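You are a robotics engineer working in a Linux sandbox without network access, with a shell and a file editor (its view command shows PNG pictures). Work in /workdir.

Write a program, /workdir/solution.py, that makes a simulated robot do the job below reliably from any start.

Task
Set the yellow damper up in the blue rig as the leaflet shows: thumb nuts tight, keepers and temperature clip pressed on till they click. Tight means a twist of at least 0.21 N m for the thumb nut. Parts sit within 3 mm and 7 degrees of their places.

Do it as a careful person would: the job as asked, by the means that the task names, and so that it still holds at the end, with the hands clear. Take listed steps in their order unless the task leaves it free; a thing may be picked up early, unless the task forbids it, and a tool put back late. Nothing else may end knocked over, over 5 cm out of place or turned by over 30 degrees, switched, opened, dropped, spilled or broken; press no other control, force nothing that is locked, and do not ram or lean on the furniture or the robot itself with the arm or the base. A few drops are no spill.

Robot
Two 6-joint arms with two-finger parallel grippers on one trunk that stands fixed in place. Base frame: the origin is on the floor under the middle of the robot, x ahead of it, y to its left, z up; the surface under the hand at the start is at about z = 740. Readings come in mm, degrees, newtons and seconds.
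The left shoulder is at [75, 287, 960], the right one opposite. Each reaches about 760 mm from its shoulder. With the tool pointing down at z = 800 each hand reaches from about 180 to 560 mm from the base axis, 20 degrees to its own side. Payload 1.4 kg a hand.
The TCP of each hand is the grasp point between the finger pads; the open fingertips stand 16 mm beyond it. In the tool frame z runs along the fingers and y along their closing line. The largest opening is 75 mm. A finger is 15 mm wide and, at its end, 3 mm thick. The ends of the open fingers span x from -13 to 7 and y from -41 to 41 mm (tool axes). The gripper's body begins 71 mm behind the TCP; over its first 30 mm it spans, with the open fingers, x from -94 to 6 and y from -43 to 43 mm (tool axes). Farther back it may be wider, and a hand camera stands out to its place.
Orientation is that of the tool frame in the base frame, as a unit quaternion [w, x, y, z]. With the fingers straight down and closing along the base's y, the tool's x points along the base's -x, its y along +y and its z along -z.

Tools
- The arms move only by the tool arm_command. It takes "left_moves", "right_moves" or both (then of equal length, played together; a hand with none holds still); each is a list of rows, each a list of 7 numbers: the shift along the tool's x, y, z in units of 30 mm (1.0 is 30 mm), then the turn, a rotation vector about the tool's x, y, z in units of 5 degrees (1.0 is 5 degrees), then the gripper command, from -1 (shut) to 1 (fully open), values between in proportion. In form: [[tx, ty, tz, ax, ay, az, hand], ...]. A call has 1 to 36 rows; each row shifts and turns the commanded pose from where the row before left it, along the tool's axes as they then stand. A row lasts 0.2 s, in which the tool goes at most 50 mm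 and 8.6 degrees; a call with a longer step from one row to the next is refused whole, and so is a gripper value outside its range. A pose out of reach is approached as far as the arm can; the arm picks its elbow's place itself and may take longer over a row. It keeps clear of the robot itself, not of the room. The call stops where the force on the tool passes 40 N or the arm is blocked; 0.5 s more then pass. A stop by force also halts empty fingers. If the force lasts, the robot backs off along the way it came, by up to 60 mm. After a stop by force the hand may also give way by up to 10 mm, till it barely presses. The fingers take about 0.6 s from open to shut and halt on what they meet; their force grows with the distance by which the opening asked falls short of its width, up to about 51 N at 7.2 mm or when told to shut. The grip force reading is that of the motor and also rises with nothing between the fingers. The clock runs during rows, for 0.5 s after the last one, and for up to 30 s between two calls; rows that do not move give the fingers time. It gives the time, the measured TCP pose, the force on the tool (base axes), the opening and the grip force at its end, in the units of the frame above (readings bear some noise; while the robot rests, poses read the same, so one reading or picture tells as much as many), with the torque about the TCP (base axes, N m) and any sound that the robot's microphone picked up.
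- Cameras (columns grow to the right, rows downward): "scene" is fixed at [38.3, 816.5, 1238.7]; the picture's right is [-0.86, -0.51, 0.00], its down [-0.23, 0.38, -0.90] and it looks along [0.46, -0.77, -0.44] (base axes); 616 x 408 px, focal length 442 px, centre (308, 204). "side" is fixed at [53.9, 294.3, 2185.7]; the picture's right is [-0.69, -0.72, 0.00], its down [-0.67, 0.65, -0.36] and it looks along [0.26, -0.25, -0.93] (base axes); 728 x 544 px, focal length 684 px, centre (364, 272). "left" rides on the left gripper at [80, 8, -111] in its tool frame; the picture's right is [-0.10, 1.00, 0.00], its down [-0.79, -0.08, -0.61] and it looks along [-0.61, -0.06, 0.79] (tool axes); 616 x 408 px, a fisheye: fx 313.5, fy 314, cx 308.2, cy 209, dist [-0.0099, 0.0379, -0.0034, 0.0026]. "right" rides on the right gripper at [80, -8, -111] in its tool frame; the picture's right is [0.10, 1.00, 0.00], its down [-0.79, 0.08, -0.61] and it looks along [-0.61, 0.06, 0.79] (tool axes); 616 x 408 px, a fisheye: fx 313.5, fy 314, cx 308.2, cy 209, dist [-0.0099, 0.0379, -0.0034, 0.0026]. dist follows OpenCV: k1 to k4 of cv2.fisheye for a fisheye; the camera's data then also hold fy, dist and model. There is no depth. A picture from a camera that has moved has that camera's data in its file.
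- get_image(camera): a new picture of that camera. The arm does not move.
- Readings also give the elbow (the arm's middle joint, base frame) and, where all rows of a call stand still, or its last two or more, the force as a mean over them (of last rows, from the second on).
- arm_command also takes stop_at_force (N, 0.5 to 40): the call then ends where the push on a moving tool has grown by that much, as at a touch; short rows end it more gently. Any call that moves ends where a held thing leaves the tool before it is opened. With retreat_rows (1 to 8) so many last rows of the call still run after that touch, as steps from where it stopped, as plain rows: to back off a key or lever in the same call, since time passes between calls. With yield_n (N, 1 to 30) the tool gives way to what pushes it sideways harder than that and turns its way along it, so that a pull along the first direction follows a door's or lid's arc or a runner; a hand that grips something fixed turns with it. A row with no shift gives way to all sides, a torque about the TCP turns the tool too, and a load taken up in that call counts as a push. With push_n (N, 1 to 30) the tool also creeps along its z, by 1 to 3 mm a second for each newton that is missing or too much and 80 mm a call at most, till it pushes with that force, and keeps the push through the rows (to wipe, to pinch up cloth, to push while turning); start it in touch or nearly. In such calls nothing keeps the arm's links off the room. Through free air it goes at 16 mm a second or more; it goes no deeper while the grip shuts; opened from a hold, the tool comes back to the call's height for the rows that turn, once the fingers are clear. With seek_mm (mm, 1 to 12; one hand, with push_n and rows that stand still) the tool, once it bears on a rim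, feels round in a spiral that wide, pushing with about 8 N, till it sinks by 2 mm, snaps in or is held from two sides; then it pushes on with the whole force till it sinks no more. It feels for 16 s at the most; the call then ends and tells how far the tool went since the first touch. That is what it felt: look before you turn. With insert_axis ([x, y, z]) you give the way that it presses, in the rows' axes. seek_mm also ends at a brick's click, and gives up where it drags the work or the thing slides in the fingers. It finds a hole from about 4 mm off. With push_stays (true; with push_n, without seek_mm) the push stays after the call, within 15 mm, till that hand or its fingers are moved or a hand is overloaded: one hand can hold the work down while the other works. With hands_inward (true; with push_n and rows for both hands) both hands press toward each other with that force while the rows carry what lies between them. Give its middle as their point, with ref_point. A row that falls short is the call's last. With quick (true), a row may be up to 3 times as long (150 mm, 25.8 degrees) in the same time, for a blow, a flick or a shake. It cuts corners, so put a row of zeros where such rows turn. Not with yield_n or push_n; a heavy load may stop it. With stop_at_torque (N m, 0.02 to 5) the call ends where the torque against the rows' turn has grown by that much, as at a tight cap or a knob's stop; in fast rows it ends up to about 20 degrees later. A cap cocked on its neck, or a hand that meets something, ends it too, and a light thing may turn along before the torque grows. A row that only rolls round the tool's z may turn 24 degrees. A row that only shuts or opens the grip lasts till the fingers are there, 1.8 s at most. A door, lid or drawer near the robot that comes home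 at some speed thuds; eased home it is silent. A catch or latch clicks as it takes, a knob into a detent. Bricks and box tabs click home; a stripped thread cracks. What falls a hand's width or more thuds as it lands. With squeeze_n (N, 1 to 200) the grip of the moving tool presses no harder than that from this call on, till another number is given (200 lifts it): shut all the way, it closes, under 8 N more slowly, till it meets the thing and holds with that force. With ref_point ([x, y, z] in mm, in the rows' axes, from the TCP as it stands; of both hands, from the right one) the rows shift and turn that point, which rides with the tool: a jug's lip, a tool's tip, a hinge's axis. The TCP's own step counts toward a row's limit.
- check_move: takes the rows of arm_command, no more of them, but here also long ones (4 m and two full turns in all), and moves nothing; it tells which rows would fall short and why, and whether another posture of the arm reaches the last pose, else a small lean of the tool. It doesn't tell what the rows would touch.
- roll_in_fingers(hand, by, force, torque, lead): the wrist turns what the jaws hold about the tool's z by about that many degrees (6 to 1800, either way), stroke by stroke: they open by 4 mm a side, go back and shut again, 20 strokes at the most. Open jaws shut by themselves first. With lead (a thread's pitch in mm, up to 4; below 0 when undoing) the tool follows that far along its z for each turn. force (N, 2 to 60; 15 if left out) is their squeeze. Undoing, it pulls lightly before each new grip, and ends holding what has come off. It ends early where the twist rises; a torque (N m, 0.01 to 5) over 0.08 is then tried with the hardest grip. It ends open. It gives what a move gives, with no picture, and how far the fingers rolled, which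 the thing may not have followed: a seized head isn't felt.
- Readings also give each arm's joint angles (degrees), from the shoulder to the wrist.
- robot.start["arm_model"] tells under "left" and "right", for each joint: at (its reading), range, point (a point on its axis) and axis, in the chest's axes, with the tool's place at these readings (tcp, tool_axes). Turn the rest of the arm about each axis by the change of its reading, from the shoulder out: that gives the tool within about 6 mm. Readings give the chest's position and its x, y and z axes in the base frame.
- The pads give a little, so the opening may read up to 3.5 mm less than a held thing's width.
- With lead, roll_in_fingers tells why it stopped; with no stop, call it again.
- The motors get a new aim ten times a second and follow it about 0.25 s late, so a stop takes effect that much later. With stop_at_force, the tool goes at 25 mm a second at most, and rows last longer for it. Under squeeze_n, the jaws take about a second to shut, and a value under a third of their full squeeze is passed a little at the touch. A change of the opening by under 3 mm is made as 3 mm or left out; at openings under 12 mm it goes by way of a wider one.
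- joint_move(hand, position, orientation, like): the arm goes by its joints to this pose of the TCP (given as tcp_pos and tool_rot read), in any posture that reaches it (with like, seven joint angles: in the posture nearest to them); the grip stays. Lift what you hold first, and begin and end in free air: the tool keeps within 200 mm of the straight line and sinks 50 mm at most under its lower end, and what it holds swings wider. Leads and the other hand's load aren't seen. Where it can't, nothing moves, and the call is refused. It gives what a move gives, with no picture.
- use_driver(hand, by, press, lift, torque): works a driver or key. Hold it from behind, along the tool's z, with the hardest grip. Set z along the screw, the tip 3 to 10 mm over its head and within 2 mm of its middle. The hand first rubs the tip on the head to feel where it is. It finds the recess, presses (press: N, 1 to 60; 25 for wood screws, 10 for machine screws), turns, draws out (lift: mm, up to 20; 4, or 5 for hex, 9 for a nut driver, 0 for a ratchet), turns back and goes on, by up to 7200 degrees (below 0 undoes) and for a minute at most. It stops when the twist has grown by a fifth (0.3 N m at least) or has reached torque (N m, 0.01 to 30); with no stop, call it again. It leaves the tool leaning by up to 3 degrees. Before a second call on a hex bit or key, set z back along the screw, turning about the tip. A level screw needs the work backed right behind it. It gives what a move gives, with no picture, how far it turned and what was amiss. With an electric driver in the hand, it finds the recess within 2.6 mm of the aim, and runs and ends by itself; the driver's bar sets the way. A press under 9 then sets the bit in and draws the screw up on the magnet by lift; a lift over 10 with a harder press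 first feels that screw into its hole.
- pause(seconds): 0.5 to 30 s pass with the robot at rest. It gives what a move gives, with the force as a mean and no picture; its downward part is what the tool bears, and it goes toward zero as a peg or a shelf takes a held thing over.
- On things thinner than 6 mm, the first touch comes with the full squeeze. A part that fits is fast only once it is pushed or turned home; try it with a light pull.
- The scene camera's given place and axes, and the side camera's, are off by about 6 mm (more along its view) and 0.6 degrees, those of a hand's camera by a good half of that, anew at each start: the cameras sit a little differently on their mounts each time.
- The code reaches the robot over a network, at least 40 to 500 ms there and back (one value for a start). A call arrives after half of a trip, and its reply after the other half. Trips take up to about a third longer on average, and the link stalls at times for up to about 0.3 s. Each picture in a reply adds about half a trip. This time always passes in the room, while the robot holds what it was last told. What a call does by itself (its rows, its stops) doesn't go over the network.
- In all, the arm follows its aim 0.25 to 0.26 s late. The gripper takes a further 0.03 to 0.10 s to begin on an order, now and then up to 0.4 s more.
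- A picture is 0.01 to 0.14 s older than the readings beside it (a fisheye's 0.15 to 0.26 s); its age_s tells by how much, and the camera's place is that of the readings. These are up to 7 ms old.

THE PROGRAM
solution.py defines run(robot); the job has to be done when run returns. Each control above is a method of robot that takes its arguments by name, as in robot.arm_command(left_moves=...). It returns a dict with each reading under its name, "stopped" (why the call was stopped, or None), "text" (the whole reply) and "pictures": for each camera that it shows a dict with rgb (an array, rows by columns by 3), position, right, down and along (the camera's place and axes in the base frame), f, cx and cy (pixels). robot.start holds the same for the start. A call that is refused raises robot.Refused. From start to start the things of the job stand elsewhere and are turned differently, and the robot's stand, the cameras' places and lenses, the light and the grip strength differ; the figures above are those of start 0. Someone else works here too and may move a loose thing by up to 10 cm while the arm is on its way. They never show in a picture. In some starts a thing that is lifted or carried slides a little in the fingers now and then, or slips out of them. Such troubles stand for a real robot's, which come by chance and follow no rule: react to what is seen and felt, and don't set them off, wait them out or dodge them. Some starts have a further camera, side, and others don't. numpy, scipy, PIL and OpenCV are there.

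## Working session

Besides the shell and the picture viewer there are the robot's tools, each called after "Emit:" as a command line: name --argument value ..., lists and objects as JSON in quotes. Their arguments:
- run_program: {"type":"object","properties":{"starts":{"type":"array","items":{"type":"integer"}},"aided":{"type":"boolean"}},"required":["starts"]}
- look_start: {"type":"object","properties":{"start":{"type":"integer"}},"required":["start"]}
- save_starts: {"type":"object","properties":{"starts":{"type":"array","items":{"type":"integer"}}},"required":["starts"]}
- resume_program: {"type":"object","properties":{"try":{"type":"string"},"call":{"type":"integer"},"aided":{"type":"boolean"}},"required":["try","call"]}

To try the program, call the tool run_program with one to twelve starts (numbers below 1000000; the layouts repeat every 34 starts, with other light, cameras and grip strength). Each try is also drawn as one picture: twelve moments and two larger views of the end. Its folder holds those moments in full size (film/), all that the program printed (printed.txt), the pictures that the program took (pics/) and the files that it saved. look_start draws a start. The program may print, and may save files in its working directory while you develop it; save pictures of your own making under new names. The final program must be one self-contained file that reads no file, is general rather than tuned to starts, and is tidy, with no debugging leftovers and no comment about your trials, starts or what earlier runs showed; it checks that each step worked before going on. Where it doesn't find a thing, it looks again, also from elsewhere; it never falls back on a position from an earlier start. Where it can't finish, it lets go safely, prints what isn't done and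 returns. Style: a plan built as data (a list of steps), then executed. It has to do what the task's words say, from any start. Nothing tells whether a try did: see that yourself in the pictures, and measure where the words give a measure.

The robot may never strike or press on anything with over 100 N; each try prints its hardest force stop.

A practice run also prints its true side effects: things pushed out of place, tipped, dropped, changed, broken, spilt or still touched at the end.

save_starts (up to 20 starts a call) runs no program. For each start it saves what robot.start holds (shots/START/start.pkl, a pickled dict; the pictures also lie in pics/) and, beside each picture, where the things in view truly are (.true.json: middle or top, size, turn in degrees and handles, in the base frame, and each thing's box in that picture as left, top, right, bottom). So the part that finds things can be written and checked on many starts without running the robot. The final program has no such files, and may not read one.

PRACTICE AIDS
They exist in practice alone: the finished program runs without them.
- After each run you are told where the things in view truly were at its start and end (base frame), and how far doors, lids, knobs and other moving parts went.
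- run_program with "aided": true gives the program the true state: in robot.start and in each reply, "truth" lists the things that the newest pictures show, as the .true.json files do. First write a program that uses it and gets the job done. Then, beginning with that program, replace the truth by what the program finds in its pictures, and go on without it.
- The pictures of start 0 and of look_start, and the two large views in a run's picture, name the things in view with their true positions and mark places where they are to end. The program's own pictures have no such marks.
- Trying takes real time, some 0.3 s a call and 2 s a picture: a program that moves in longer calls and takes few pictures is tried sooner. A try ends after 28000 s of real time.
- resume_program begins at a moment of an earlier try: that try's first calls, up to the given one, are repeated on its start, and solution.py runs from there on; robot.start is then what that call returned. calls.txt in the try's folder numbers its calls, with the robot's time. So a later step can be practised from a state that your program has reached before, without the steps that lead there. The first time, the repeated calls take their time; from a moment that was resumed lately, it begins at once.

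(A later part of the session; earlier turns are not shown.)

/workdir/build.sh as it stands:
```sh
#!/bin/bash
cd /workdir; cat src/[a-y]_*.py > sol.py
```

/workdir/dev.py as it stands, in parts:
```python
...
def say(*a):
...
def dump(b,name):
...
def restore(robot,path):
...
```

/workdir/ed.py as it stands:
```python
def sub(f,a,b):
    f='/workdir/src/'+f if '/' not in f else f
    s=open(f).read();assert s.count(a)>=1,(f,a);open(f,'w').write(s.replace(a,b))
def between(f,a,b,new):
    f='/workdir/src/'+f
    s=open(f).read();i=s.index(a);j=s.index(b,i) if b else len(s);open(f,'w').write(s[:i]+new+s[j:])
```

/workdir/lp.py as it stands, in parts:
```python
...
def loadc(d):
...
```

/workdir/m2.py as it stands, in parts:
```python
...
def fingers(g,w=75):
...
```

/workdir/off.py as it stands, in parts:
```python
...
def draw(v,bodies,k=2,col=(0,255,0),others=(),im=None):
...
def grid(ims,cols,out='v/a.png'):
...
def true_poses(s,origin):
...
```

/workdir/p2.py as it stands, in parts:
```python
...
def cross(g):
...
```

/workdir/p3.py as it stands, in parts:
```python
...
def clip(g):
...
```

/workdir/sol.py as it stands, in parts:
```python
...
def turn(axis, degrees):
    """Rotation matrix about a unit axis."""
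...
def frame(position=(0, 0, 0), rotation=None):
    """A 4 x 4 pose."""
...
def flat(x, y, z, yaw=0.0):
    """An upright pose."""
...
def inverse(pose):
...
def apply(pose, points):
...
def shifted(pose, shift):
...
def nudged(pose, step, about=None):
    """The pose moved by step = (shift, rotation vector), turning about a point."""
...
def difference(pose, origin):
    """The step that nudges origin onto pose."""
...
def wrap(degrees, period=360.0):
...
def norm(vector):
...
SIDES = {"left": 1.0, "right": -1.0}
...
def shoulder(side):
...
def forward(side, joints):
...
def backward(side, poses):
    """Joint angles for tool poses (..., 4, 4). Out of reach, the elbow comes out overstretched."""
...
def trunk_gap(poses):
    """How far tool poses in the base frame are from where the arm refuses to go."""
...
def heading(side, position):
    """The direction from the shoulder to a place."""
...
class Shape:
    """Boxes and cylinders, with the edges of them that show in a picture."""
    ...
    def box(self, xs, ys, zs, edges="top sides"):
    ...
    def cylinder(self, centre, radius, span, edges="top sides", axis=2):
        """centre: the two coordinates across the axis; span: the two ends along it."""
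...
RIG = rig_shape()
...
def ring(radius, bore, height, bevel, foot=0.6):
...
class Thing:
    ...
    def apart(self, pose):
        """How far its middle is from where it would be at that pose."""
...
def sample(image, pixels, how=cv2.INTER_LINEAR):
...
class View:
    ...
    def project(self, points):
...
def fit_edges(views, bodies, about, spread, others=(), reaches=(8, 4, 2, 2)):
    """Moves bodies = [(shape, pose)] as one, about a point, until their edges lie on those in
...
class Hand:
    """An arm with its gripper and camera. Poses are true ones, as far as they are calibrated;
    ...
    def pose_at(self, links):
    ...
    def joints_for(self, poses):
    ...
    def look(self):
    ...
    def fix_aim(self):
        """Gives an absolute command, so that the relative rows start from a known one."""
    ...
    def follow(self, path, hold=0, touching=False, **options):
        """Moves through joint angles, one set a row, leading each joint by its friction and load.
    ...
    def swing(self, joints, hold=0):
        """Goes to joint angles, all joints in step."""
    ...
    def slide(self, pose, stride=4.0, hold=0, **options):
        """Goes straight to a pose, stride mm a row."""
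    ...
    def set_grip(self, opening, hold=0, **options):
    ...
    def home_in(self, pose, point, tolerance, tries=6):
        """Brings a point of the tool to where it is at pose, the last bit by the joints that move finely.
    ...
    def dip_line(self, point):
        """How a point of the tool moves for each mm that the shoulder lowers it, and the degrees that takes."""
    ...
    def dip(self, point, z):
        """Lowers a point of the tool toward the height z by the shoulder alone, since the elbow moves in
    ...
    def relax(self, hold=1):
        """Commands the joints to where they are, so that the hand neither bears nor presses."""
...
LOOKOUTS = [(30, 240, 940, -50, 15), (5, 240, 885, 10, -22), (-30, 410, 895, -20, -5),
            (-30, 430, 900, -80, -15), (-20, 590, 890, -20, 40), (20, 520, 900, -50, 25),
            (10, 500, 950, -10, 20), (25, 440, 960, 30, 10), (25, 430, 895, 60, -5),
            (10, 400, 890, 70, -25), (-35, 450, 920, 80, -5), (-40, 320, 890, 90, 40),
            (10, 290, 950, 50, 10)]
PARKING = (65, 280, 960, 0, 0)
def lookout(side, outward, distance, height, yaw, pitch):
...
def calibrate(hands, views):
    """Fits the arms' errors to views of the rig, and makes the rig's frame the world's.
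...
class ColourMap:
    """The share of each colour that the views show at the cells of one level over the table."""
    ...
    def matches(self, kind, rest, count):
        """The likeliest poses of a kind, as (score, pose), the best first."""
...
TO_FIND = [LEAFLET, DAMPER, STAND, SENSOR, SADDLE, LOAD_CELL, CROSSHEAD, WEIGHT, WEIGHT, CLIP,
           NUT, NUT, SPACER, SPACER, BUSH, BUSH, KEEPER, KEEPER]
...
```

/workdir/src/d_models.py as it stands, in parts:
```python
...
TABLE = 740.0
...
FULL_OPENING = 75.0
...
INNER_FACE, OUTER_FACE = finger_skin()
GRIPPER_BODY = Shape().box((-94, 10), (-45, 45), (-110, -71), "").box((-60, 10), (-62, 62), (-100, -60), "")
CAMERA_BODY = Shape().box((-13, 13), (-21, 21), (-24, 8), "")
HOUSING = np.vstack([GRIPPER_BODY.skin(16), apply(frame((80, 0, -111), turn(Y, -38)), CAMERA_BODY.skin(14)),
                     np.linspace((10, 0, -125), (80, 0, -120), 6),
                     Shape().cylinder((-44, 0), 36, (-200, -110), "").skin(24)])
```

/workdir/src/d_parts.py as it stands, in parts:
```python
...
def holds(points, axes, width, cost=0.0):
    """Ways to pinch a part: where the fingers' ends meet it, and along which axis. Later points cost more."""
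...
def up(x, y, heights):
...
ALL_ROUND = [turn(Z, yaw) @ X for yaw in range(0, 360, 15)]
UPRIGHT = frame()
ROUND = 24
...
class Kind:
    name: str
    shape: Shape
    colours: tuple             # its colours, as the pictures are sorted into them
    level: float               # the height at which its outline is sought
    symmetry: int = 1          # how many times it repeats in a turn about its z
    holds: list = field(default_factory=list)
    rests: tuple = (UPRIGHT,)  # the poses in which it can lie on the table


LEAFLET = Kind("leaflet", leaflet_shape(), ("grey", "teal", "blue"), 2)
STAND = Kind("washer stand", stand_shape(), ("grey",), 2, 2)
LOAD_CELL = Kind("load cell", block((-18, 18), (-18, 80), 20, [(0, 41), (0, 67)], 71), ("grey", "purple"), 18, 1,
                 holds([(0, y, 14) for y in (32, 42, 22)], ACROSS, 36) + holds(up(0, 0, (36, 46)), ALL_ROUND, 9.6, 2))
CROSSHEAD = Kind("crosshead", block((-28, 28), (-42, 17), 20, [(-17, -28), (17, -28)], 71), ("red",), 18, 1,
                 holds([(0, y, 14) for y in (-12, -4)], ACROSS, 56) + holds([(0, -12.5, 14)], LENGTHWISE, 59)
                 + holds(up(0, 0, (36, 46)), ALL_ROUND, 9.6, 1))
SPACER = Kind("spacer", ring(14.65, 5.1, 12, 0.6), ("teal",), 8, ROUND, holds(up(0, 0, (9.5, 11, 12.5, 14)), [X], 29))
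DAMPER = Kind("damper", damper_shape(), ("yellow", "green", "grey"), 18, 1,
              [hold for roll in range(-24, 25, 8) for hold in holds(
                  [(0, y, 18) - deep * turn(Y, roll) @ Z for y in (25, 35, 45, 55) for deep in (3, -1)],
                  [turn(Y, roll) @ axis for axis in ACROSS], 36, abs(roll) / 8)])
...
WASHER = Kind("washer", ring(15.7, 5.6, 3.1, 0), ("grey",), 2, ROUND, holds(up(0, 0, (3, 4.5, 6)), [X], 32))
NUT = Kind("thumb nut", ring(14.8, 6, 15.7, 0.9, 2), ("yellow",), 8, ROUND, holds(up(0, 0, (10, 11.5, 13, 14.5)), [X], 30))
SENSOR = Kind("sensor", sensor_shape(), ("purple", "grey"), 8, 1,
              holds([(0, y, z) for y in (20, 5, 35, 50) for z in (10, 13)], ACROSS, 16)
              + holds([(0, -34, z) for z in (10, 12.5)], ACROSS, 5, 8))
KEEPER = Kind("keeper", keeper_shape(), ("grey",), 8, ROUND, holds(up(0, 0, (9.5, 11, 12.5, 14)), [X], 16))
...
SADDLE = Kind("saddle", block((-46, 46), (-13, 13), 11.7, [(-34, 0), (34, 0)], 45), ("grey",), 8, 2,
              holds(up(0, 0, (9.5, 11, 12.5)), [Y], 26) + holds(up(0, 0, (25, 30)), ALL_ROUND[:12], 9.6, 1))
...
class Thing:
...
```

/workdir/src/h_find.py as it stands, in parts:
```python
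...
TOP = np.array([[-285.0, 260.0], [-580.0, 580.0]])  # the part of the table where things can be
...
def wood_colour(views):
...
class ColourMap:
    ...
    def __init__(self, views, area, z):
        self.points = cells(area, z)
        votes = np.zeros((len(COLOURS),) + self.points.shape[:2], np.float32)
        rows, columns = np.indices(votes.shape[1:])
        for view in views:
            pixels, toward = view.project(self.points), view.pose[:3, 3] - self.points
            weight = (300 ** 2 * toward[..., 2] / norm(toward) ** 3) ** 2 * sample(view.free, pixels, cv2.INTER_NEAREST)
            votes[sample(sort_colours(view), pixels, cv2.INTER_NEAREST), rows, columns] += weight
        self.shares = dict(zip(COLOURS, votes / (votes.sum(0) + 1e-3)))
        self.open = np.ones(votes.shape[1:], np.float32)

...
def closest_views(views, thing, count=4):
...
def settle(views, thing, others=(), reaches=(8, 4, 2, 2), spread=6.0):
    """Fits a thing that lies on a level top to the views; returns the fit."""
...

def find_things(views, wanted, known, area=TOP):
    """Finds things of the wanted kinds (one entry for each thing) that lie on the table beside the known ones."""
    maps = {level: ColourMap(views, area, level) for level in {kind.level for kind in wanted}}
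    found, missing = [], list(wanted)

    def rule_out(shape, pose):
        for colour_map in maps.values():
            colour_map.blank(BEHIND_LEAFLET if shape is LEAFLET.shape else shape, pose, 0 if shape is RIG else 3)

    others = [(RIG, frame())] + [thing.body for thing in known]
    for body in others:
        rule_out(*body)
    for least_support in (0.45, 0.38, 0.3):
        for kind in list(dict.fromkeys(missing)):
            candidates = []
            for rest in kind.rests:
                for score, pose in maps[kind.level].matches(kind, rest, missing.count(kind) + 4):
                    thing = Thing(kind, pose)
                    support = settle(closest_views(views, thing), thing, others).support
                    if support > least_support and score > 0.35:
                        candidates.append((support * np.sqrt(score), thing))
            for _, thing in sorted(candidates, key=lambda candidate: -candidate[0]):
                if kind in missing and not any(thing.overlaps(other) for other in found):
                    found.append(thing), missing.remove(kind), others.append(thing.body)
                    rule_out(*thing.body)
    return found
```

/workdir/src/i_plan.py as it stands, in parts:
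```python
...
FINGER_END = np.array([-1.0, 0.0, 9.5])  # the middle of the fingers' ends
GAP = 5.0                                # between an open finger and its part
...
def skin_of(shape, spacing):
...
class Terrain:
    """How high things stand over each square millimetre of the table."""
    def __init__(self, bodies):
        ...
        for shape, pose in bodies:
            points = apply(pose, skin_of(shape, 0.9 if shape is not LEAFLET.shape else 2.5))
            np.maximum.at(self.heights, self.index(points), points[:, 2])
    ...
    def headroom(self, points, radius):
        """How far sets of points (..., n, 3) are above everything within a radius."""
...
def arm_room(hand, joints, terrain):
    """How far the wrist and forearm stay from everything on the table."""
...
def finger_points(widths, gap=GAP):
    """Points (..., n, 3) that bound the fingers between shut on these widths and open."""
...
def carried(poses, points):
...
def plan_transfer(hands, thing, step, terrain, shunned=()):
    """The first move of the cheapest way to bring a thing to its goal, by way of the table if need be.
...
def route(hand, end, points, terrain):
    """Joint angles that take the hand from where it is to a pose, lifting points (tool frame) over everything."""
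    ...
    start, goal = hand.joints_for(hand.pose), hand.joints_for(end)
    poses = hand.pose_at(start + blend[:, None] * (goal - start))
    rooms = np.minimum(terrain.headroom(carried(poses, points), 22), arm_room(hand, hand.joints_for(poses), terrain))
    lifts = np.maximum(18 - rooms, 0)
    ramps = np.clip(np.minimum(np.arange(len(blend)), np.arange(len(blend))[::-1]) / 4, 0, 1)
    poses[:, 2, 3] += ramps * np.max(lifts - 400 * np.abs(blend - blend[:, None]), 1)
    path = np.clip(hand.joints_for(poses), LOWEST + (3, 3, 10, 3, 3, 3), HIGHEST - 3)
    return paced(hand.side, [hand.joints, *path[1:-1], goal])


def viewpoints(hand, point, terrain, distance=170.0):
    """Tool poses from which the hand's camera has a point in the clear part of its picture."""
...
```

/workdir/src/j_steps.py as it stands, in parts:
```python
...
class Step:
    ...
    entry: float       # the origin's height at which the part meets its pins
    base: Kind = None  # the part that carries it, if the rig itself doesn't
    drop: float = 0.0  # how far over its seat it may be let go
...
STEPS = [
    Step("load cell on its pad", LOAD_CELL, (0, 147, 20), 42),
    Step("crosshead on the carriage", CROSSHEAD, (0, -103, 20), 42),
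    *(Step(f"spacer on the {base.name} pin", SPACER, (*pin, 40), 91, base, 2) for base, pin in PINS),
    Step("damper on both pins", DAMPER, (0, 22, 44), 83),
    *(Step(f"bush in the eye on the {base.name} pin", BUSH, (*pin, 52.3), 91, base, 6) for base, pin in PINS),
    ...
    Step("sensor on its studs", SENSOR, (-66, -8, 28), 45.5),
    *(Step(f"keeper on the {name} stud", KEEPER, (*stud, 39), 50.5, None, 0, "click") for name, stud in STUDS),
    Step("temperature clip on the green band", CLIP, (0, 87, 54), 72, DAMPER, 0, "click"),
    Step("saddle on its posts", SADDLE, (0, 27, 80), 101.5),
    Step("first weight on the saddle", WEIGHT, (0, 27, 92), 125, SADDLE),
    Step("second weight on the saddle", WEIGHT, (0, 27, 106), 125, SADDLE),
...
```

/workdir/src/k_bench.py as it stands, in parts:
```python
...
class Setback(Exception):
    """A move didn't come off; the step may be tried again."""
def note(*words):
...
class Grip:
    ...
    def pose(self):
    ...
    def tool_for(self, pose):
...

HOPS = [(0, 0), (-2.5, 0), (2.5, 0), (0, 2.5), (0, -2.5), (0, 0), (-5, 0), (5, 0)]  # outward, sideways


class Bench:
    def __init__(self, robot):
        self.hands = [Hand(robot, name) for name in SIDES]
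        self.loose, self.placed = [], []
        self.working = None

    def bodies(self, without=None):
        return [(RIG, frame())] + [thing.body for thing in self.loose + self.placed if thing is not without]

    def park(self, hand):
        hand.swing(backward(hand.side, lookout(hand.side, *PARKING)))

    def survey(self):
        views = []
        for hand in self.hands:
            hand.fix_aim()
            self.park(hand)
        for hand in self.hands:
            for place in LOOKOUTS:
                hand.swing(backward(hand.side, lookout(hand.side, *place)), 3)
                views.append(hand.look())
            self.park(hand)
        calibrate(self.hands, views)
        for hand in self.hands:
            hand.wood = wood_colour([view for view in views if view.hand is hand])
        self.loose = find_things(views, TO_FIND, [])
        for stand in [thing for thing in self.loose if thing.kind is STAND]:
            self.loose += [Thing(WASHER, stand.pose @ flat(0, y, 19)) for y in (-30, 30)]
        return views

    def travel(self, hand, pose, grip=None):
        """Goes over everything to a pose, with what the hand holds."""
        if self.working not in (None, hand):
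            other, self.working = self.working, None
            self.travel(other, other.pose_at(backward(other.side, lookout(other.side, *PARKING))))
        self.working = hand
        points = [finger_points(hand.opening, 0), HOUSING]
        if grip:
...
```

View /workdir/v/a.png

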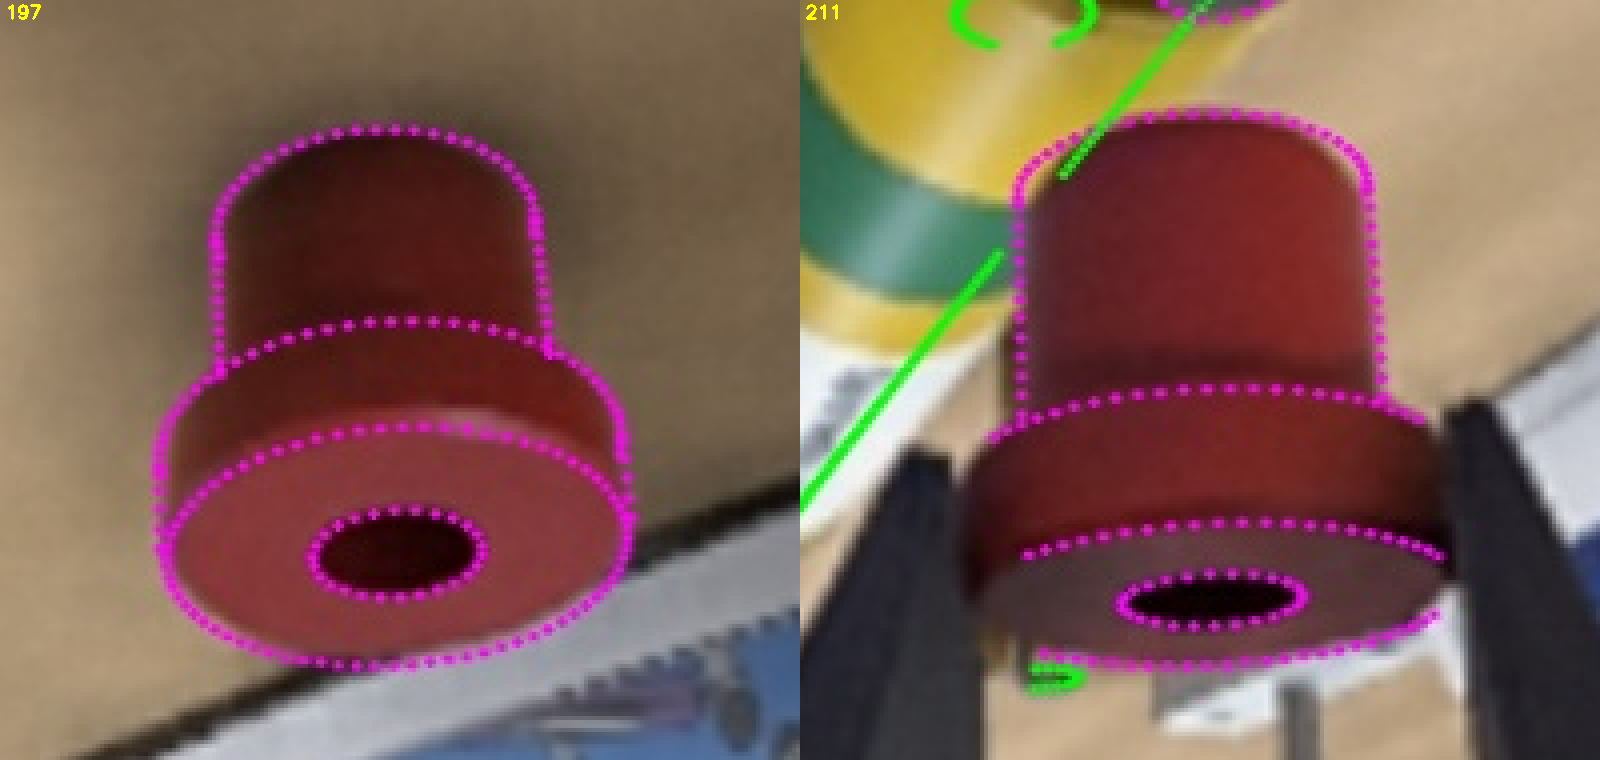

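```bash
cd /workdir && cat > e1.py <<'E'
from ed import *
sub('d_parts.py','("red",), 18, 1,','("red",), 9, 1,')
between('h_find.py','def find_things','    maps =','''def settle_any_way_round(views, thing, others):
    """Fits a thing in each of the turns in which its outline is about the same; returns the best support."""
    corners = apply(thing.pose, thing.kind.shape.points)
    local = apply(inverse(thing.pose), corners)
    middle, best = apply(thing.pose, (local.min(0) + local.max(0)) / 2), (0.0, thing.pose)
    for yaw in thing.kind.lookalikes:
        turned = Thing(thing.kind, nudged(thing.pose, np.r_[0, 0, 0, 0, 0, yaw], middle))
        settle(views, turned, others, (12, 6))
        best = max(best, (settle(views, turned, others, spread=3).support, turned.pose), key=lambda pair: pair[0])
    support, thing.pose = best
    return support


def find_things(views, wanted, known, area=TOP):
    """Finds things of the wanted kinds (one entry for each thing) that lie on the table beside the known ones."""
''')
sub('h_find.py','''    corners = apply(thing.pose, thing.kind.shape.points)
    local = apply(inverse(thing.pose), corners)
    middle, best = apply(thing.pose, (local.min(0) + local.max(0)) / 2), (0.0, thing.pose)
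''','''    points = thing.kind.shape.points
    middle, best = apply(thing.pose, (points.min(0) + points.max(0)) / 2), (0.0, thing.pose)
''')
sub('h_find.py','support = settle(closest_views(views, thing), thing, others).support','support = settle_any_way_round(closest_views(views, thing), thing, others)')
sub('d_parts.py','''    rests: tuple = (UPRIGHT,)  # the poses in which it can lie on the table
''','''    rests: tuple = (UPRIGHT,)  # the poses in which it can lie on the table
    lookalikes: tuple = (0,)   # the turns after which its outline is about the same
''')
sub('d_parts.py','ALL_ROUND, 9.6, 2))','ALL_ROUND, 9.6, 2),\n                 lookalikes=(0, 180))')
sub('d_parts.py','''+ holds(up(0, 0, (36, 46)), ALL_ROUND, 9.6, 1))''','''+ holds(up(0, 0, (36, 46)), ALL_ROUND, 9.6, 1), lookalikes=(0, 90, 180, 270))''')
E
python e1.py; ./build.sh; cat > d4.py <<'E'
from lp import *
NAME={'thumb nut':'nut'}
for d in sorted(sum([glob.glob('runs/'+p+'/raw.pkl') for p in sys.argv[1:]],[])):
    d=d.split('/')[1];hands,views,_=loadc(d);s=int(d.split('start')[1]);T=true_poses(s,(0,0))
    o=np.mean([apply(h.base,shoulder(h.side))[:2]-shoulder(h.side)[:2] for h in hands],0)
    t=time.time();loose=find_things(views,TO_FIND,[]);E=[];bad=[]
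    for th in loose:
        tr=[difference(th.pose,p) for k,p in T if k==NAME.get(th.kind.name,th.kind.name)]
        if tr:
            e=min(tr,key=lambda e:norm(e[:2]-o))
            if norm(e[:2]-o)<5 and abs(wrap(e[5],360/th.kind.symmetry))<8: E.append((th.kind.name,e[:2]))
            elif th.kind is not KEEPER: bad.append((th.kind.name,(e[:2]-o).round().tolist(),e[5].round()))
    o=np.median([e for _,e in E],0);miss=list(TO_FIND);[miss.remove(x.kind) for x in loose]
    sup=sorted([(round(settle(closest_views(views,x),x,[(RIG,frame())]+[y.body for y in loose if y is not x],(2,),1).support,2),x.kind.name) for x in loose])[:3]
    print(d,'%.0fs'%(time.time()-t),'rms',np.sqrt(np.mean([(e-o)**2 for _,e in E],0)),[(k,(e-o).round(1).tolist()) for k,e in E if norm(e-o)>1.5],'BAD',bad,'MISS',[k.name for k in miss],sup)
E
OMP_NUM_THREADS=1 python d4.py '020*'
```

```text
020_start0 15s rms nan [] BAD [('damper', [11.0, 2.0], np.float64(0.0)), ('sensor', [12.0, 2.0], np.float64(-0.0)), ('saddle', [12.0, 1.0], np.float64(180.0)), ('load cell', [12.0, 2.0], np.float64(0.0)), ('crosshead', [11.0, 2.0], np.float64(0.0)), ('weight', [11.0, 1.0], np.float64(109.0)), ('weight', [12.0, 1.0], np.float64(164.0)), ('thumb nut', [12.0, 2.0], np.float64(144.0)), ('thumb nut', [13.0, 1.0], np.float64(-143.0)), ('spacer', [11.0, 2.0], np.float64(130.0)), ('spacer', [11.0, 2.0], np.float64(4.0)), ('bush', [12.0, 1.0], np.float64(-66.0)), ('bush', [12.0, 2.0], np.float64(-120.0))] MISS [] [(0.5, 'thumb nut'), (0.58, 'washer stand'), (0.6, 'thumb nut')]
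020_start12 14s rms [0.34 0.38] [] BAD [] MISS [] [(0.34, 'thumb nut'), (0.48, 'saddle'), (0.55, 'thumb nut')]
020_start24 16s rms nan [] BAD [('damper', [-11.0, 3.0], np.float64(-1.0)), ('sensor', [-11.0, 2.0], np.float64(0.0)), ('saddle', [-11.0, 2.0], np.float64(0.0)), ('crosshead', [-11.0, 3.0], np.float64(-0.0)), ('weight', [-10.0, 3.0], np.float64(-166.0)), ('weight', [-10.0, 3.0], np.float64(-10.0)), ('spacer', [-11.0, 2.0], np.float64(168.0)), ('spacer', [-11.0, 3.0], np.float64(111.0)), ('bush', [-11.0, 3.0], np.float64(173.0)), ('bush', [-11.0, 3.0], np.float64(-80.0)), ('load cell', [-12.0, 2.0], np.float64(-1.0)), ('thumb nut', [-12.0, 2.0], np.float64(33.0))] MISS ['thumb nut'] [(0.36, 'thumb nut'), (0.42, 'washer stand'), (0.43, 'load cell')]
020_start30 14s rms [0.46 0.29] [] BAD [] MISS [] [(0.41, 'thumb nut'), (0.51, 'thumb nut'), (0.56, 'bush')]
020_start32 14s rms [0.25 0.54] [] BAD [] MISS [] [(0.49, 'thumb nut'), (0.57, 'thumb nut'), (0.59, 'washer stand')]
020_start5 14s rms nan [] BAD [('damper', [12.0, -2.0], np.float64(0.0)), ('sensor', [12.0, -1.0], np.float64(0.0)), ('saddle', [12.0, -1.0], np.float64(-180.0)), ('load cell', [12.0, -0.0], np.float64(-0.0)), ('crosshead', [12.0, -1.0], np.float64(-0.0)), ('weight', [12.0, -2.0], np.float64(-47.0)), ('weight', [12.0, -1.0], np.float64(173.0)), ('thumb nut', [11.0, -1.0], np.float64(95.0)), ('spacer', [12.0, -1.0], np.float64(-164.0)), ('spacer', [12.0, -1.0], np.float64(-23.0)), ('bush', [12.0, -1.0], np.float64(106.0)), ('bush', [13.0, -1.0], np.float64(132.0)), ('thumb nut', [12.0, -1.0], np.float64(122.0))] MISS [] [(0.44, 'thumb nut'), (0.46, 'thumb nut'), (0.49, 'load cell')]
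numpy/_core/fromnumeric.py:3860: RuntimeWarning: Mean of empty slice.
  return _methods._mean(a, axis=axis, dtype=dtype,
numpy/_core/_methods.py:144: RuntimeWarning: invalid value encountered in scalar divide
  ret = ret.dtype.type(ret / rcount)
```

```bash
cd /workdir && cat >> lp.py <<'E'
def origin(hands):
    o=-np.mean([apply(h.base,shoulder(h.side))[:2]-shoulder(h.side)[:2] for h in hands],0)
    return np.round((o-(15,27.8))/50)*50+(15,27.8)
def crop(v,p,bodies=(),k=4,r=120,others=()):
    im=draw(v,bodies,k,others=others) if bodies else cv2.resize(v.rgb[...,::-1].copy(),None,fx=k,fy=k,interpolation=cv2.INTER_CUBIC)
    c=(v.project(np.array(p,float))*k).astype(int);c=np.clip(c,0,(im.shape[1],im.shape[0]));im=cv2.copyMakeBorder(im,r,r,r,r,0);return im[c[1]:c[1]+2*r,c[0]:c[0]+2*r]
E
sed -i 's/    o=np.mean(\[apply(h.base.*/    o=-origin(hands)/' d4.py; cat > t2.py <<'E'
from lp import *
ims=[]
for d in ['020_start24','020_start12','020_start30']:
    hands,views,loose=loadc(d);s=int(d.split('start')[1])
    m=ColourMap(views,TOP,8)
    for k,p in true_poses(s,origin(hands)):
        if k=='nut':
            th=Thing(NUT,p);vs=closest_views(views,th);f=settle(vs,th,spread=1,reaches=(2,2));print(d,f.support,[(round(float(sc),2)) for sc,q in m.matches(NUT,UPRIGHT,9) if th.apart(q)<8])
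            for v in vs[:3]: ims+= [crop(v,p[:3,3]+8*Z,k=5,r=110),crop(v,p[:3,3]+8*Z,[th.body],k=5,r=110)]
grid(ims,6)
E
OMP_NUM_THREADS=1 python t2.py
```

```text
020_start24 0.35877347910693397 [0.83]
020_start24 0.43057561164371794 [0.3]
020_start12 0.5461273801931188 [0.7]
020_start12 0.3430113858276524 [0.73]
020_start30 0.5077565507433156 [0.8]
020_start30 0.4100157339283769 [0.74]
```

View /workdir/v/a.png

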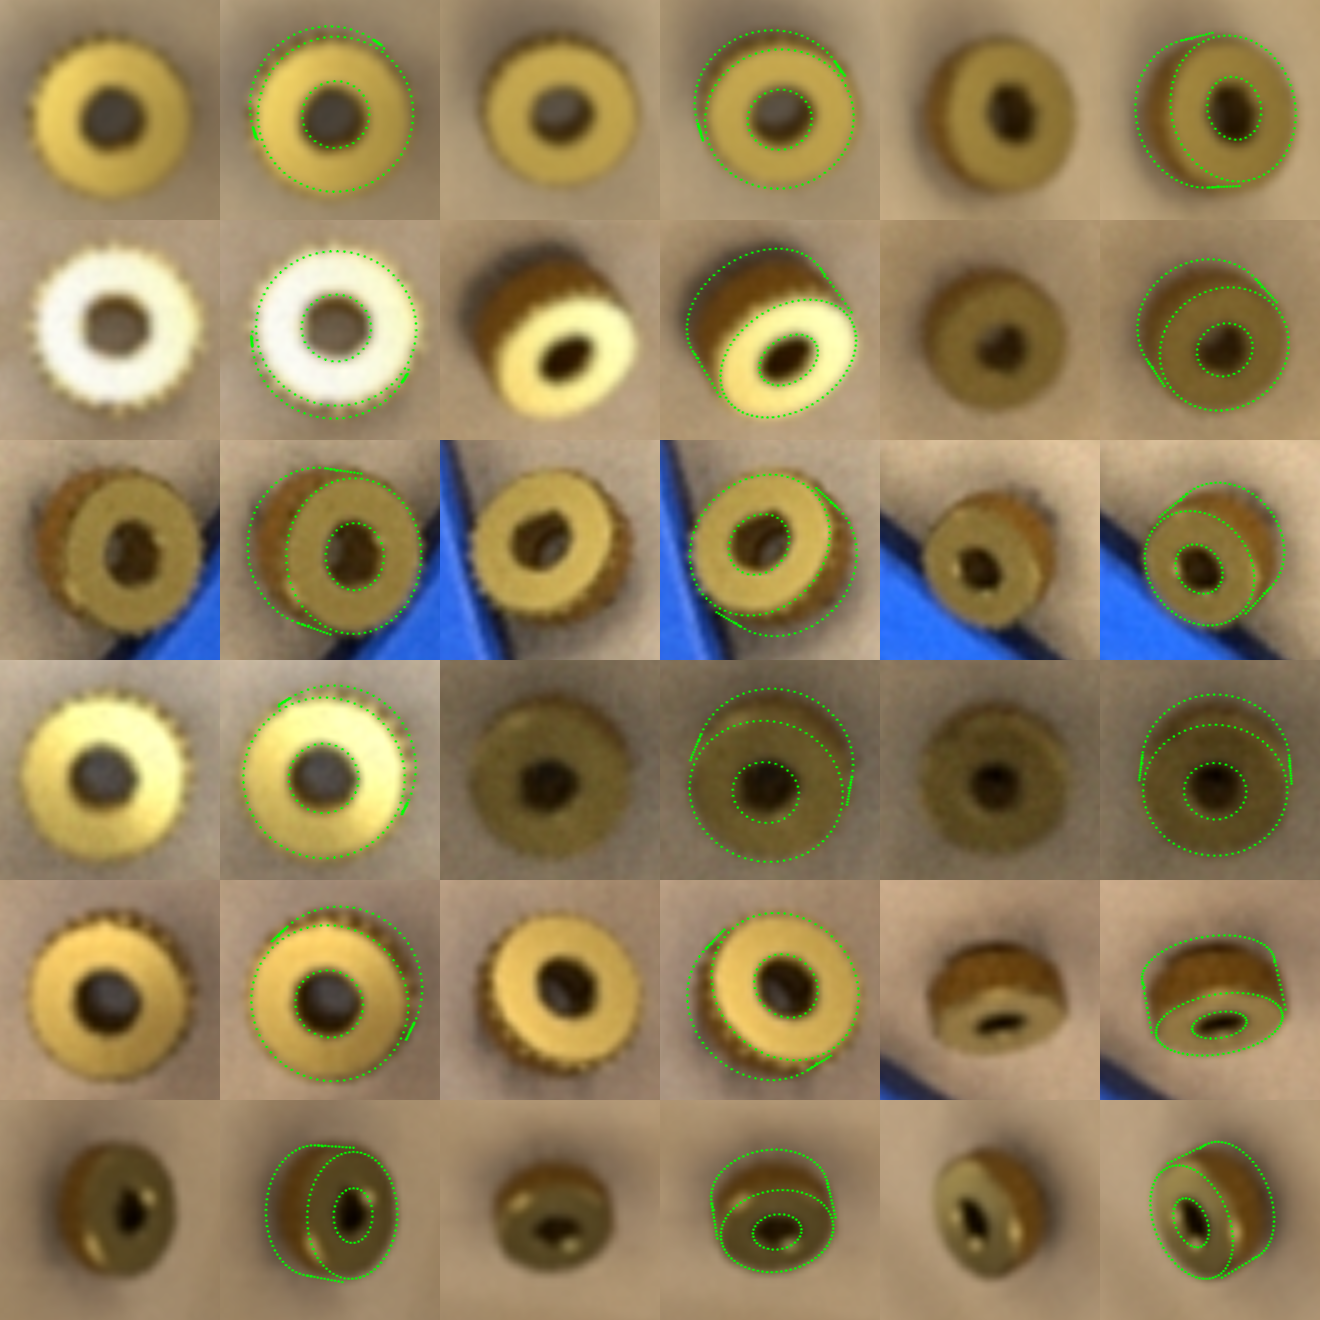

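```bash
cd /workdir && cat > t2.py <<'E'
from lp import *
D=[]
for d in sorted(glob.glob('runs/020*')):
    hands,views,loose=loadc(d[5:]);s=int(d.split('start')[1])
    for k,p in true_poses(s,origin(hands)):
        if k=='nut': D.append((p,closest_views(views,Thing(NUT,p))))
def sc(sh): return np.mean([fit_edges([v],[(sh,p)],p[:3,3],(1,1,.5,0,0,0),reaches=(3,2)).support for p,vs in D for v in vs])
base=dict(radius=14.8,bore=6,height=15.7,bevel=.9,foot=5)
for it in range(2):
  for k,vals in dict(foot=(3,4,5,6,7),radius=(14.2,14.5,14.8,15.1),bore=(5.2,5.5,5.8,6.1),bevel=(0,.4,.8,1.2),height=(15.3,15.7,16.1)).items():
    r=[sc(ring(**dict(base,**{k:v}))) for v in vals];base[k]=vals[int(np.argmax(r))];print(k,vals,np.array(r))
print(base)
E
OMP_NUM_THREADS=1 python t2.py
```

```text
foot (3, 4, 5, 6, 7) [0.51 0.53 0.55 0.56 0.56]
radius (14.2, 14.5, 14.8, 15.1) [0.51 0.55 0.56 0.56]
bore (5.2, 5.5, 5.8, 6.1) [0.57 0.57 0.57 0.56]
bevel (0, 0.4, 0.8, 1.2) [0.56 0.58 0.57 0.56]
height (15.3, 15.7, 16.1) [0.58 0.58 0.57]
foot (3, 4, 5, 6, 7) [0.53 0.55 0.57 0.58 0.58]
radius (14.2, 14.5, 14.8, 15.1) [0.55 0.58 0.58 0.57]
bore (5.2, 5.5, 5.8, 6.1) [0.58 0.58 0.58 0.56]
bevel (0, 0.4, 0.8, 1.2) [0.57 0.58 0.58 0.56]
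height (15.3, 15.7, 16.1) [0.58 0.58 0.57]
{'radius': 14.8, 'bore': 5.5, 'height': 15.3, 'bevel': 0.4, 'foot': 6}
```

```bash
cd /workdir && cat > e1.py <<'E'
from ed import *
sub('d_parts.py','ring(14.8, 6, 15.7, 0.9, 2)','ring(14.8, 5.5, 15.6, 0.4, 6).cylinder((0, 0), 10, (0, 6), "")')
sub('h_find.py','''            votes[sample(''','''            weight *= np.where(sample(view.rgb, pixels).max(-1) > 245, 0.1, 1)  # glare has no colour
            votes[sample(''')
sub('d_models.py','''GRIPPER_BODY =''','''PEDESTAL = Shape().box((150, 165), (-700, 700), (TABLE, 865), "")  # the robot's, in the base frame
GRIPPER_BODY =''')
sub('i_plan.py','0.9 if shape is not LEAFLET.shape else 2.5','2.5 if shape in (LEAFLET.shape, PEDESTAL) else 0.9')
between('i_plan.py','    poses = hand.pose_at(start + blend','    path = np.clip(','''    poses = hand.pose_at(start + blend[:, None] * (goal - start))
    ramps = np.clip(np.minimum(np.arange(len(blend)), np.arange(len(blend))[::-1]) / 4, 0, 1)
    for _ in range(3):
        poses[:, 0, 3] += ramps * np.maximum(14 - trunk_gap(forward(hand.side, hand.joints_for(poses))), 0)
    rooms = np.minimum(terrain.headroom(carried(poses, points), 22), arm_room(hand, hand.joints_for(poses), terrain))
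    lifts = np.maximum(18 - rooms, 0)
    poses[:, 2, 3] += ramps * np.max(lifts - 400 * np.abs(blend - blend[:, None]), 1)
''')
between('k_bench.py','HOPS =',None,'''HOPS = [(0, 0), (-2.5, 0), (2.5, 0), (0, 2.5), (0, -2.5), (0, 0), (-5, 0), (5, 0)]  # outward, sideways


def tolerances(kind, sideways, upward):
    """How closely a part has to be brought to a pose, along and about the three axes."""
    extent = np.abs(kind.shape.points).max(0)
    spin = 3 if kind.symmetry == ROUND else np.clip(57 * sideways / extent[:2].max(), 0.25, 1)
    return np.r_[sideways, sideways, upward, np.clip(70 / extent[1::-1], 0.6, 1.5), spin]


class Bench:
    def __init__(self, robot):
        self.hands = [Hand(robot, name) for name in SIDES]
        self.loose, self.placed = [], []
        self.working = None

    def bodies(self, *without):
        return [(RIG, frame())] + [thing.body for thing in self.loose + self.placed if thing not in without]

    def terrain(self, *without):
        return Terrain(self.bodies(*without) + [(PEDESTAL, self.hands[0].base)])

    def park(self, hand):
        hand.swing(backward(hand.side, lookout(hand.side, *PARKING)))

    def survey(self):
        views = []
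        for hand in self.hands:
            hand.fix_aim()
            self.park(hand)
        for hand in self.hands:
            for place in LOOKOUTS:
                hand.swing(backward(hand.side, lookout(hand.side, *place)), 1)
                views.append(hand.look())
            self.park(hand)
        calibrate(self.hands, views)
        for hand in self.hands:
            hand.wood = wood_colour([view for view in views if view.hand is hand])
        self.loose = find_things(views, TO_FIND, [])
        for stand in [thing for thing in self.loose if thing.kind is STAND]:
            self.loose += [Thing(WASHER, stand.pose @ flat(0, y, 19)) for y in (-30, 30)]
        return views

    def travel(self, hand, pose, grip=None):
        """Goes over everything to a pose, with what the hand holds."""
        if self.working not in (None, hand):
            other, self.working = self.working, None
            self.travel(other, other.pose_at(backward(other.side, lookout(other.side, *PARKING))))
        self.working = hand
        points = [finger_points(hand.opening, 0), HOUSING]
        if grip:
            points.append(apply(grip.held, skin_of(grip.thing.kind.shape, 8.0)))
        hand.fix_aim()
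        path = route(hand, pose, np.vstack(points), self.terrain(grip and grip.thing))
        if hand.follow(path, 1) or np.abs(hand.joints - path[-1]).max() > 8:
            hand.aim_is_known = False
            raise Setback("the arm was stopped on its way")

    def inspect(self, hand, point, count=1):
        """Views of a point from above, from different sides."""
        views, tools = [], viewpoints(hand, point, self.terrain())
        sights = (tools @ hand.mount)[:, :3, 3] - point
        sights /= norm(sights)[:, None]
        costs = 12 * (1 - sights[:, 2]) + norm(hand.joints_for(tools) - hand.joints) / 60
        for _ in range(count if len(tools) else 0):
            best = costs.argmin()
            self.travel(hand, tools[best])
            views.append(hand.look())
            costs += 60 * np.maximum(sights @ sights[best] - 0.85, 0)
        return views

    def pick(self, thing, transfer):
        hand, kind = transfer.hand, thing.kind
        hand.opening = min(transfer.width + 2 * GAP, FULL_OPENING)
        self.travel(hand, shifted(thing.pose @ transfer.grasp, 30 * Z))
        view = hand.look()
        spin = 0 if kind.symmetry == ROUND else 60 / kind.shape.reach
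        fit = fit_edges([view], [thing.body], thing.pose[:3, 3], (0.8, 0.8, 0.6, 0, 0, spin), self.bodies(thing), (6, 3, 2))
        seen = nudged(thing.pose, fit.step)
        note("pick look", view, [(kind.shape, seen)], fit)
        if fit.support < 0.35:
            raise Setback("it isn't where it was")
        tool = seen @ transfer.grasp
        for lift, tolerance in ((14, (1.2, 1.2, 4, 2, 2, 1.5)), (0, (1.2, 1.2, 1.3, 1.5, 1.5, 1.5))):
            hand.slide(shifted(tool, lift * Z), hold=1)
            hand.home_in(shifted(tool, lift * Z), FINGER_END, tolerance)
        hand.set_grip(0, 1)
        note("shut", hand.width, transfer.width, difference(hand.pose @ frame(FINGER_END), tool @ frame(FINGER_END)))
        if abs(hand.width + 1 - transfer.width) > 3.5:
            raise Setback("the fingers didn't shut on it")
        pinch = inverse(hand.pose) @ tool @ frame(FINGER_END)
        squared = np.r_[-pinch[1, 3] * Y, np.degrees(np.cross(pinch[:3, 1], Y))]
        grip = Grip(hand, thing, nudged(inverse(hand.pose) @ seen, squared, pinch[:3, 3]), hand.width)
        hand.slide(shifted(hand.pose, 30 * Z), 6)
        return grip

    def sight_rig(self, view):
        """How the rig is seen to be shifted from where the arm's readings have it."""
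        eye = view.pose[:3, 3]
        fit = fit_edges([view], [(RIG, frame())], eye, (0.8, 0.8, 0.8, 0.25, 0.25, 0.25), self.bodies()[1:], (5, 3, 2))
        note("rig", view, [(RIG, nudged(frame(), fit.step, eye))], fit)
        return nudged(frame(), fit.step, eye)

    def sight_held(self, view, grip):
        """Finds how the thing sits in the fingers."""
        tool, shape = grip.hand.pose, grip.thing.kind.shape
        about, axes = apply(tool, FINGER_END), np.kron(np.eye(2), tool[:3, :3]) * (0.8, 0.5, 0.8, 0.5, 1.5, 0.5)
        fit = fit_edges([view], [(shape, tool @ grip.taken)], about, axes @ axes.T, reaches=(8, 4, 2, 2))
        grip.held = inverse(tool) @ nudged(tool @ grip.taken, fit.step, about)
        grip.thing.pose = grip.pose
        note("held", view, [(shape, grip.pose)], fit)

    def sight_base(self, view, rig, base, point):
        """Finds how far a placed part has shifted within its play at a point of it."""
        others = [(shape, rig @ pose) for shape, pose in self.bodies(base)[1:]]
        about = apply(rig, point)
        fit = fit_edges([view], [(base.kind.shape, rig @ base.pose)], about, (1, 0.5, 0, 0, 0, 1), others, (4, 2, 2))
        if fit.support > 0.3:
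            base.pose = inverse(rig) @ nudged(rig @ base.pose, fit.step, about)
        note("base", view, [(base.kind.shape, rig @ base.pose)], fit)

    def goal_on_bases(self, step, target):
        """The target, moved along with the parts that carry it."""
        bases = [thing for thing in self.placed if thing.kind in step.bases]
        if not bases:
            return target
        seats = np.array([next(other.seat for other in STEPS if other.kind is base.kind) for base in bases])
        shifts = (np.array([base.pose[:3, 3] for base in bases]) - seats) * (1, 1, 0)
        spin = np.degrees(np.polyfit(seats[:, 1], -shifts[:, 0], 1)[0]) if len(bases) > 1 else 0
        return nudged(target, np.r_[shifts.mean(0), 0, 0, spin])

    def sight_goal(self, grip, step, target):
        """From one picture: where the held thing has to go, as the arm's readings have it."""
        view = grip.hand.look()
        self.sight_held(view, grip)
        rig = self.sight_rig(view)
        for base in self.placed:
            if base.kind in step.bases:
                self.sight_base(view, rig, base, base.pose[:3, 3])
        return rig @ self.goal_on_bases(step, target)

    def hover(self, grip, pose, sideways, upward):
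        tool = grip.tool_for(pose)
        grip.hand.slide(tool, hold=1)
        grip.hand.home_in(tool, grip.held[:3, 3], tolerances(grip.thing.kind, sideways, upward))

    def dip_onto(self, grip, pose, depth, sideways=0.45):
        """From just above, lowers the held thing through a pose. Returns how far below it it got."""
        hand, point = grip.hand, grip.held[:3, 3]
        line = hand.dip_line(point)[0]
        self.hover(grip, shifted(pose, -3.5 * line), 1.0, 2)
        hand.home_in(grip.tool_for(shifted(pose, (pose[2, 3] - max(grip.pose[2, 3], pose[2, 3] + 1.5)) * line)), point,
                     tolerances(grip.thing.kind, sideways, 1.5))
        before = difference(grip.pose, pose)
        sunk = pose[2, 3] - hand.dip(point, pose[2, 3] - depth)
        note("dip", before[:3] + before[2] * line, before[2:], "->", difference(grip.pose, pose)[:3], hand.force)
        return sunk

    def thread_on(self, grip, step, target):
        """Starts a held thing on its pins. Returns its goal, as the arm's readings have it."""
        hand, lift = grip.hand, step.entry - step.seat[2]
        self.travel(hand, grip.tool_for(shifted(target, (lift + 12) * Z)), grip)
        self.hover(grip, shifted(self.sight_goal(grip, step, target), (lift + 6) * Z), 1.5, 3)
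        for hop in HOPS:
            goal = self.sight_goal(grip, step, target)
            away = heading(hand.side, apply(inverse(hand.base), goal[:3, 3]))
            if self.dip_onto(grip, shifted(goal, turn(Z, away) @ (*hop, lift)), 8) > 4:
                return shifted(goal, turn(Z, away) @ (*hop, 0))
            hand.slide(grip.tool_for(shifted(goal, (lift + 7) * Z)))
        raise Setback("it wouldn't go on")

    def let_go(self, grip):
        hand = grip.hand
        hand.relax()
        grip.thing.pose = grip.pose
        hand.set_grip(min(grip.width + 2 * GAP + 1, FULL_OPENING), 2)
        hand.slide(shifted(hand.pose, 30 * Z), 6)


''')
sub('j_steps.py','''    base: Kind = None  # the part that carries it, if the rig itself doesn't''','''    bases: tuple = ()  # the parts that carry it, if the rig itself doesn't''')
s=open('src/j_steps.py').read()
s=s.replace('91, base,','91, (base,),').replace('(0, 22, 44), 83)','(0, 22, 44), 83, (LOAD_CELL, CROSSHEAD))').replace('50.5, None,','50.5, (),').replace('72, DAMPER,','72, (DAMPER,),').replace('125, SADDLE)','125, (SADDLE,))')
open('src/j_steps.py','w').write(s)
E
python e1.py; ./build.sh; cat > ex.py <<'E'
from dev import *
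def fetch(b,i):
    step=STEPS[i];hs=b.hands
    while True:
        th=max([t for t in b.loose if t.kind is step.kind],key=lambda t:t.pose[1,3])
        T=plan_transfer(hs,th,step,b.terrain(th));h=T.hand;tl=th.pose@T.grasp
        say('==',step.label,h.name,T.cost,T.width,T.final,'pitch',-np.degrees(np.arcsin(tl[2,0])),'at',apply(T.grasp,FINGER_END))
        g=b.pick(th,T)
        if T.final: return g,T
        b.travel(h,g.tool_for(shifted(T.target,20*Z)),g)
        b.sight_held(h.look(),g);say('set down',b.dip_onto(g,T.target,3,1.0))
        b.let_go(g);th.pose=flat(*th.pose[:2,3],T.target[2,3])@frame(rotation=T.target[:3,:3]);say(tr(th.kind))
def done(b,i,g,T):
    th=g.thing;h=g.hand;b.let_go(g)
    th.pose=b.goal_on_bases(STEPS[i],T.target);b.loose.remove(th);b.placed.append(th)
    if th.kind in(DAMPER,SENSOR): vs=[v for y in (1,-1) for v in b.inspect(h,apply(th.pose,(0,y*(th.kind.shape.reach-20),28)))]
    else: vs=[h.look()]
    for v in vs: v.pose=inverse(b.sight_rig(v))@v.pose
    f=fit_edges(vs,[th.body],th.pose[:3,3],(2,2,3,.5,.5,2),b.bodies(th))
    for v in vs: note('after',v,[(th.kind.shape,nudged(th.pose,f.step))],f,tr(th.kind))
    th.pose=nudged(th.pose,f.step*(1,1,0,0,0,1))
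    dump(b,'c%d'%(i+1))
def simple(b,i):
    st=STEPS[i];g,T=fetch(b,i);goal=b.thread_on(g,st,T.target);h=g.hand
    if st.kind is DAMPER:
        b.hover(g,shifted(goal,6*Z),1,2);goal=b.sight_goal(g,st,T.target);b.dip_onto(g,goal,3)
    else: h.slide(g.tool_for(shifted(goal,(st.drop-2)*Z)),4,2,touching=True)
    say('down',difference(g.pose,goal),h.force)
    done(b,i,g,T)
E
cat > solution.py <<'E'
import sys; sys.path.insert(0,'/workdir')
from ex import *
def run(robot):
    b=restore(robot,'/workdir/runs/020_start0/c0.pkl')
    for i in range(9): simple(b,i)
E
```

```text
(no output)
```

Emit:
resume_program --try "020_start0" --call 84 --aided true

```text
start 0: the program ran to its end; ended at 683 s after 337 calls; force stops 0; side effects: none; picture: runs/021_start0/film.png
truly, at the start (base frame, mm): load cell middle [594.0, 312.0, 775.0], turned -65.0 degrees; crosshead block middle [373.0, -368.0, 775.0], turned 142.0 degrees; test damper middle [298.0, -68.0, 758.0], turned -89.0 degrees; eye spacer middle [378.0, 448.0, 746.0], turned 140.0 degrees; eye bush middle [646.0, 138.0, 753.0], turned 30.0 degrees; eye washer middle [413.0, 335.0, 760.0], turned -57.0 degrees; load weight middle [560.0, -331.0, 747.0], turned 106.0 degrees; eye spacer middle [398.0, -213.0, 746.0], turned -94.0 degrees; eye bush middle [413.0, -89.0, 753.0], turned -24.0 degrees; eye washer middle [446.0, 285.0, 760.0], turned -57.0 degrees; load weight middle [468.0, -519.0, 747.0], turned 161.0 degrees; stroke sensor middle [350.0, -67.0, 748.0], turned -88.0 degrees; load saddle middle [723.0, -280.0, 762.0], turned 171.0 degrees; thumb nut middle [474.0, 434.0, 748.0], turned 126.0 degrees; sensor keeper middle [339.0, 119.0, 747.0], turned -66.0 degrees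; thumb nut middle [629.0, -270.0, 748.0], turned 53.0 degrees
truly, at the end (base frame, mm): load cell middle [514.0, 156.0, 795.0], turned -91.0 degrees; crosshead block middle [515.0, -137.0, 795.0], turned -90.0 degrees; test damper middle [514.0, 0.0, 802.0], turned -90.0 degrees; eye spacer middle [514.0, 125.0, 786.0], turned 81.0 degrees; eye bush middle [513.0, 125.0, 806.0], turned 0.0 degrees; eye washer middle [514.0, 125.0, 821.0], turned 179.0 degrees; load weight middle [560.0, -331.0, 747.0], turned 106.0 degrees; eye spacer middle [515.0, -124.0, 786.0], turned -93.0 degrees; eye bush middle [515.0, -125.0, 806.0], turned -25.0 degrees; eye washer middle [515.0, -125.0, 821.0], turned -150.0 degrees; load weight middle [468.0, -519.0, 747.0], turned 161.0 degrees; stroke sensor middle [350.0, -67.0, 748.0], turned -88.0 degrees; load saddle middle [723.0, -280.0, 762.0], turned 171.0 degrees; thumb nut middle [474.0, 434.0, 748.0], turned 126.0 degrees; sensor keeper middle [339.0, 119.0, 747.0], turned -66.0 degrees; thumb nut middle [629.0, -270.0, 748.0], turned 53.0 degrees
```

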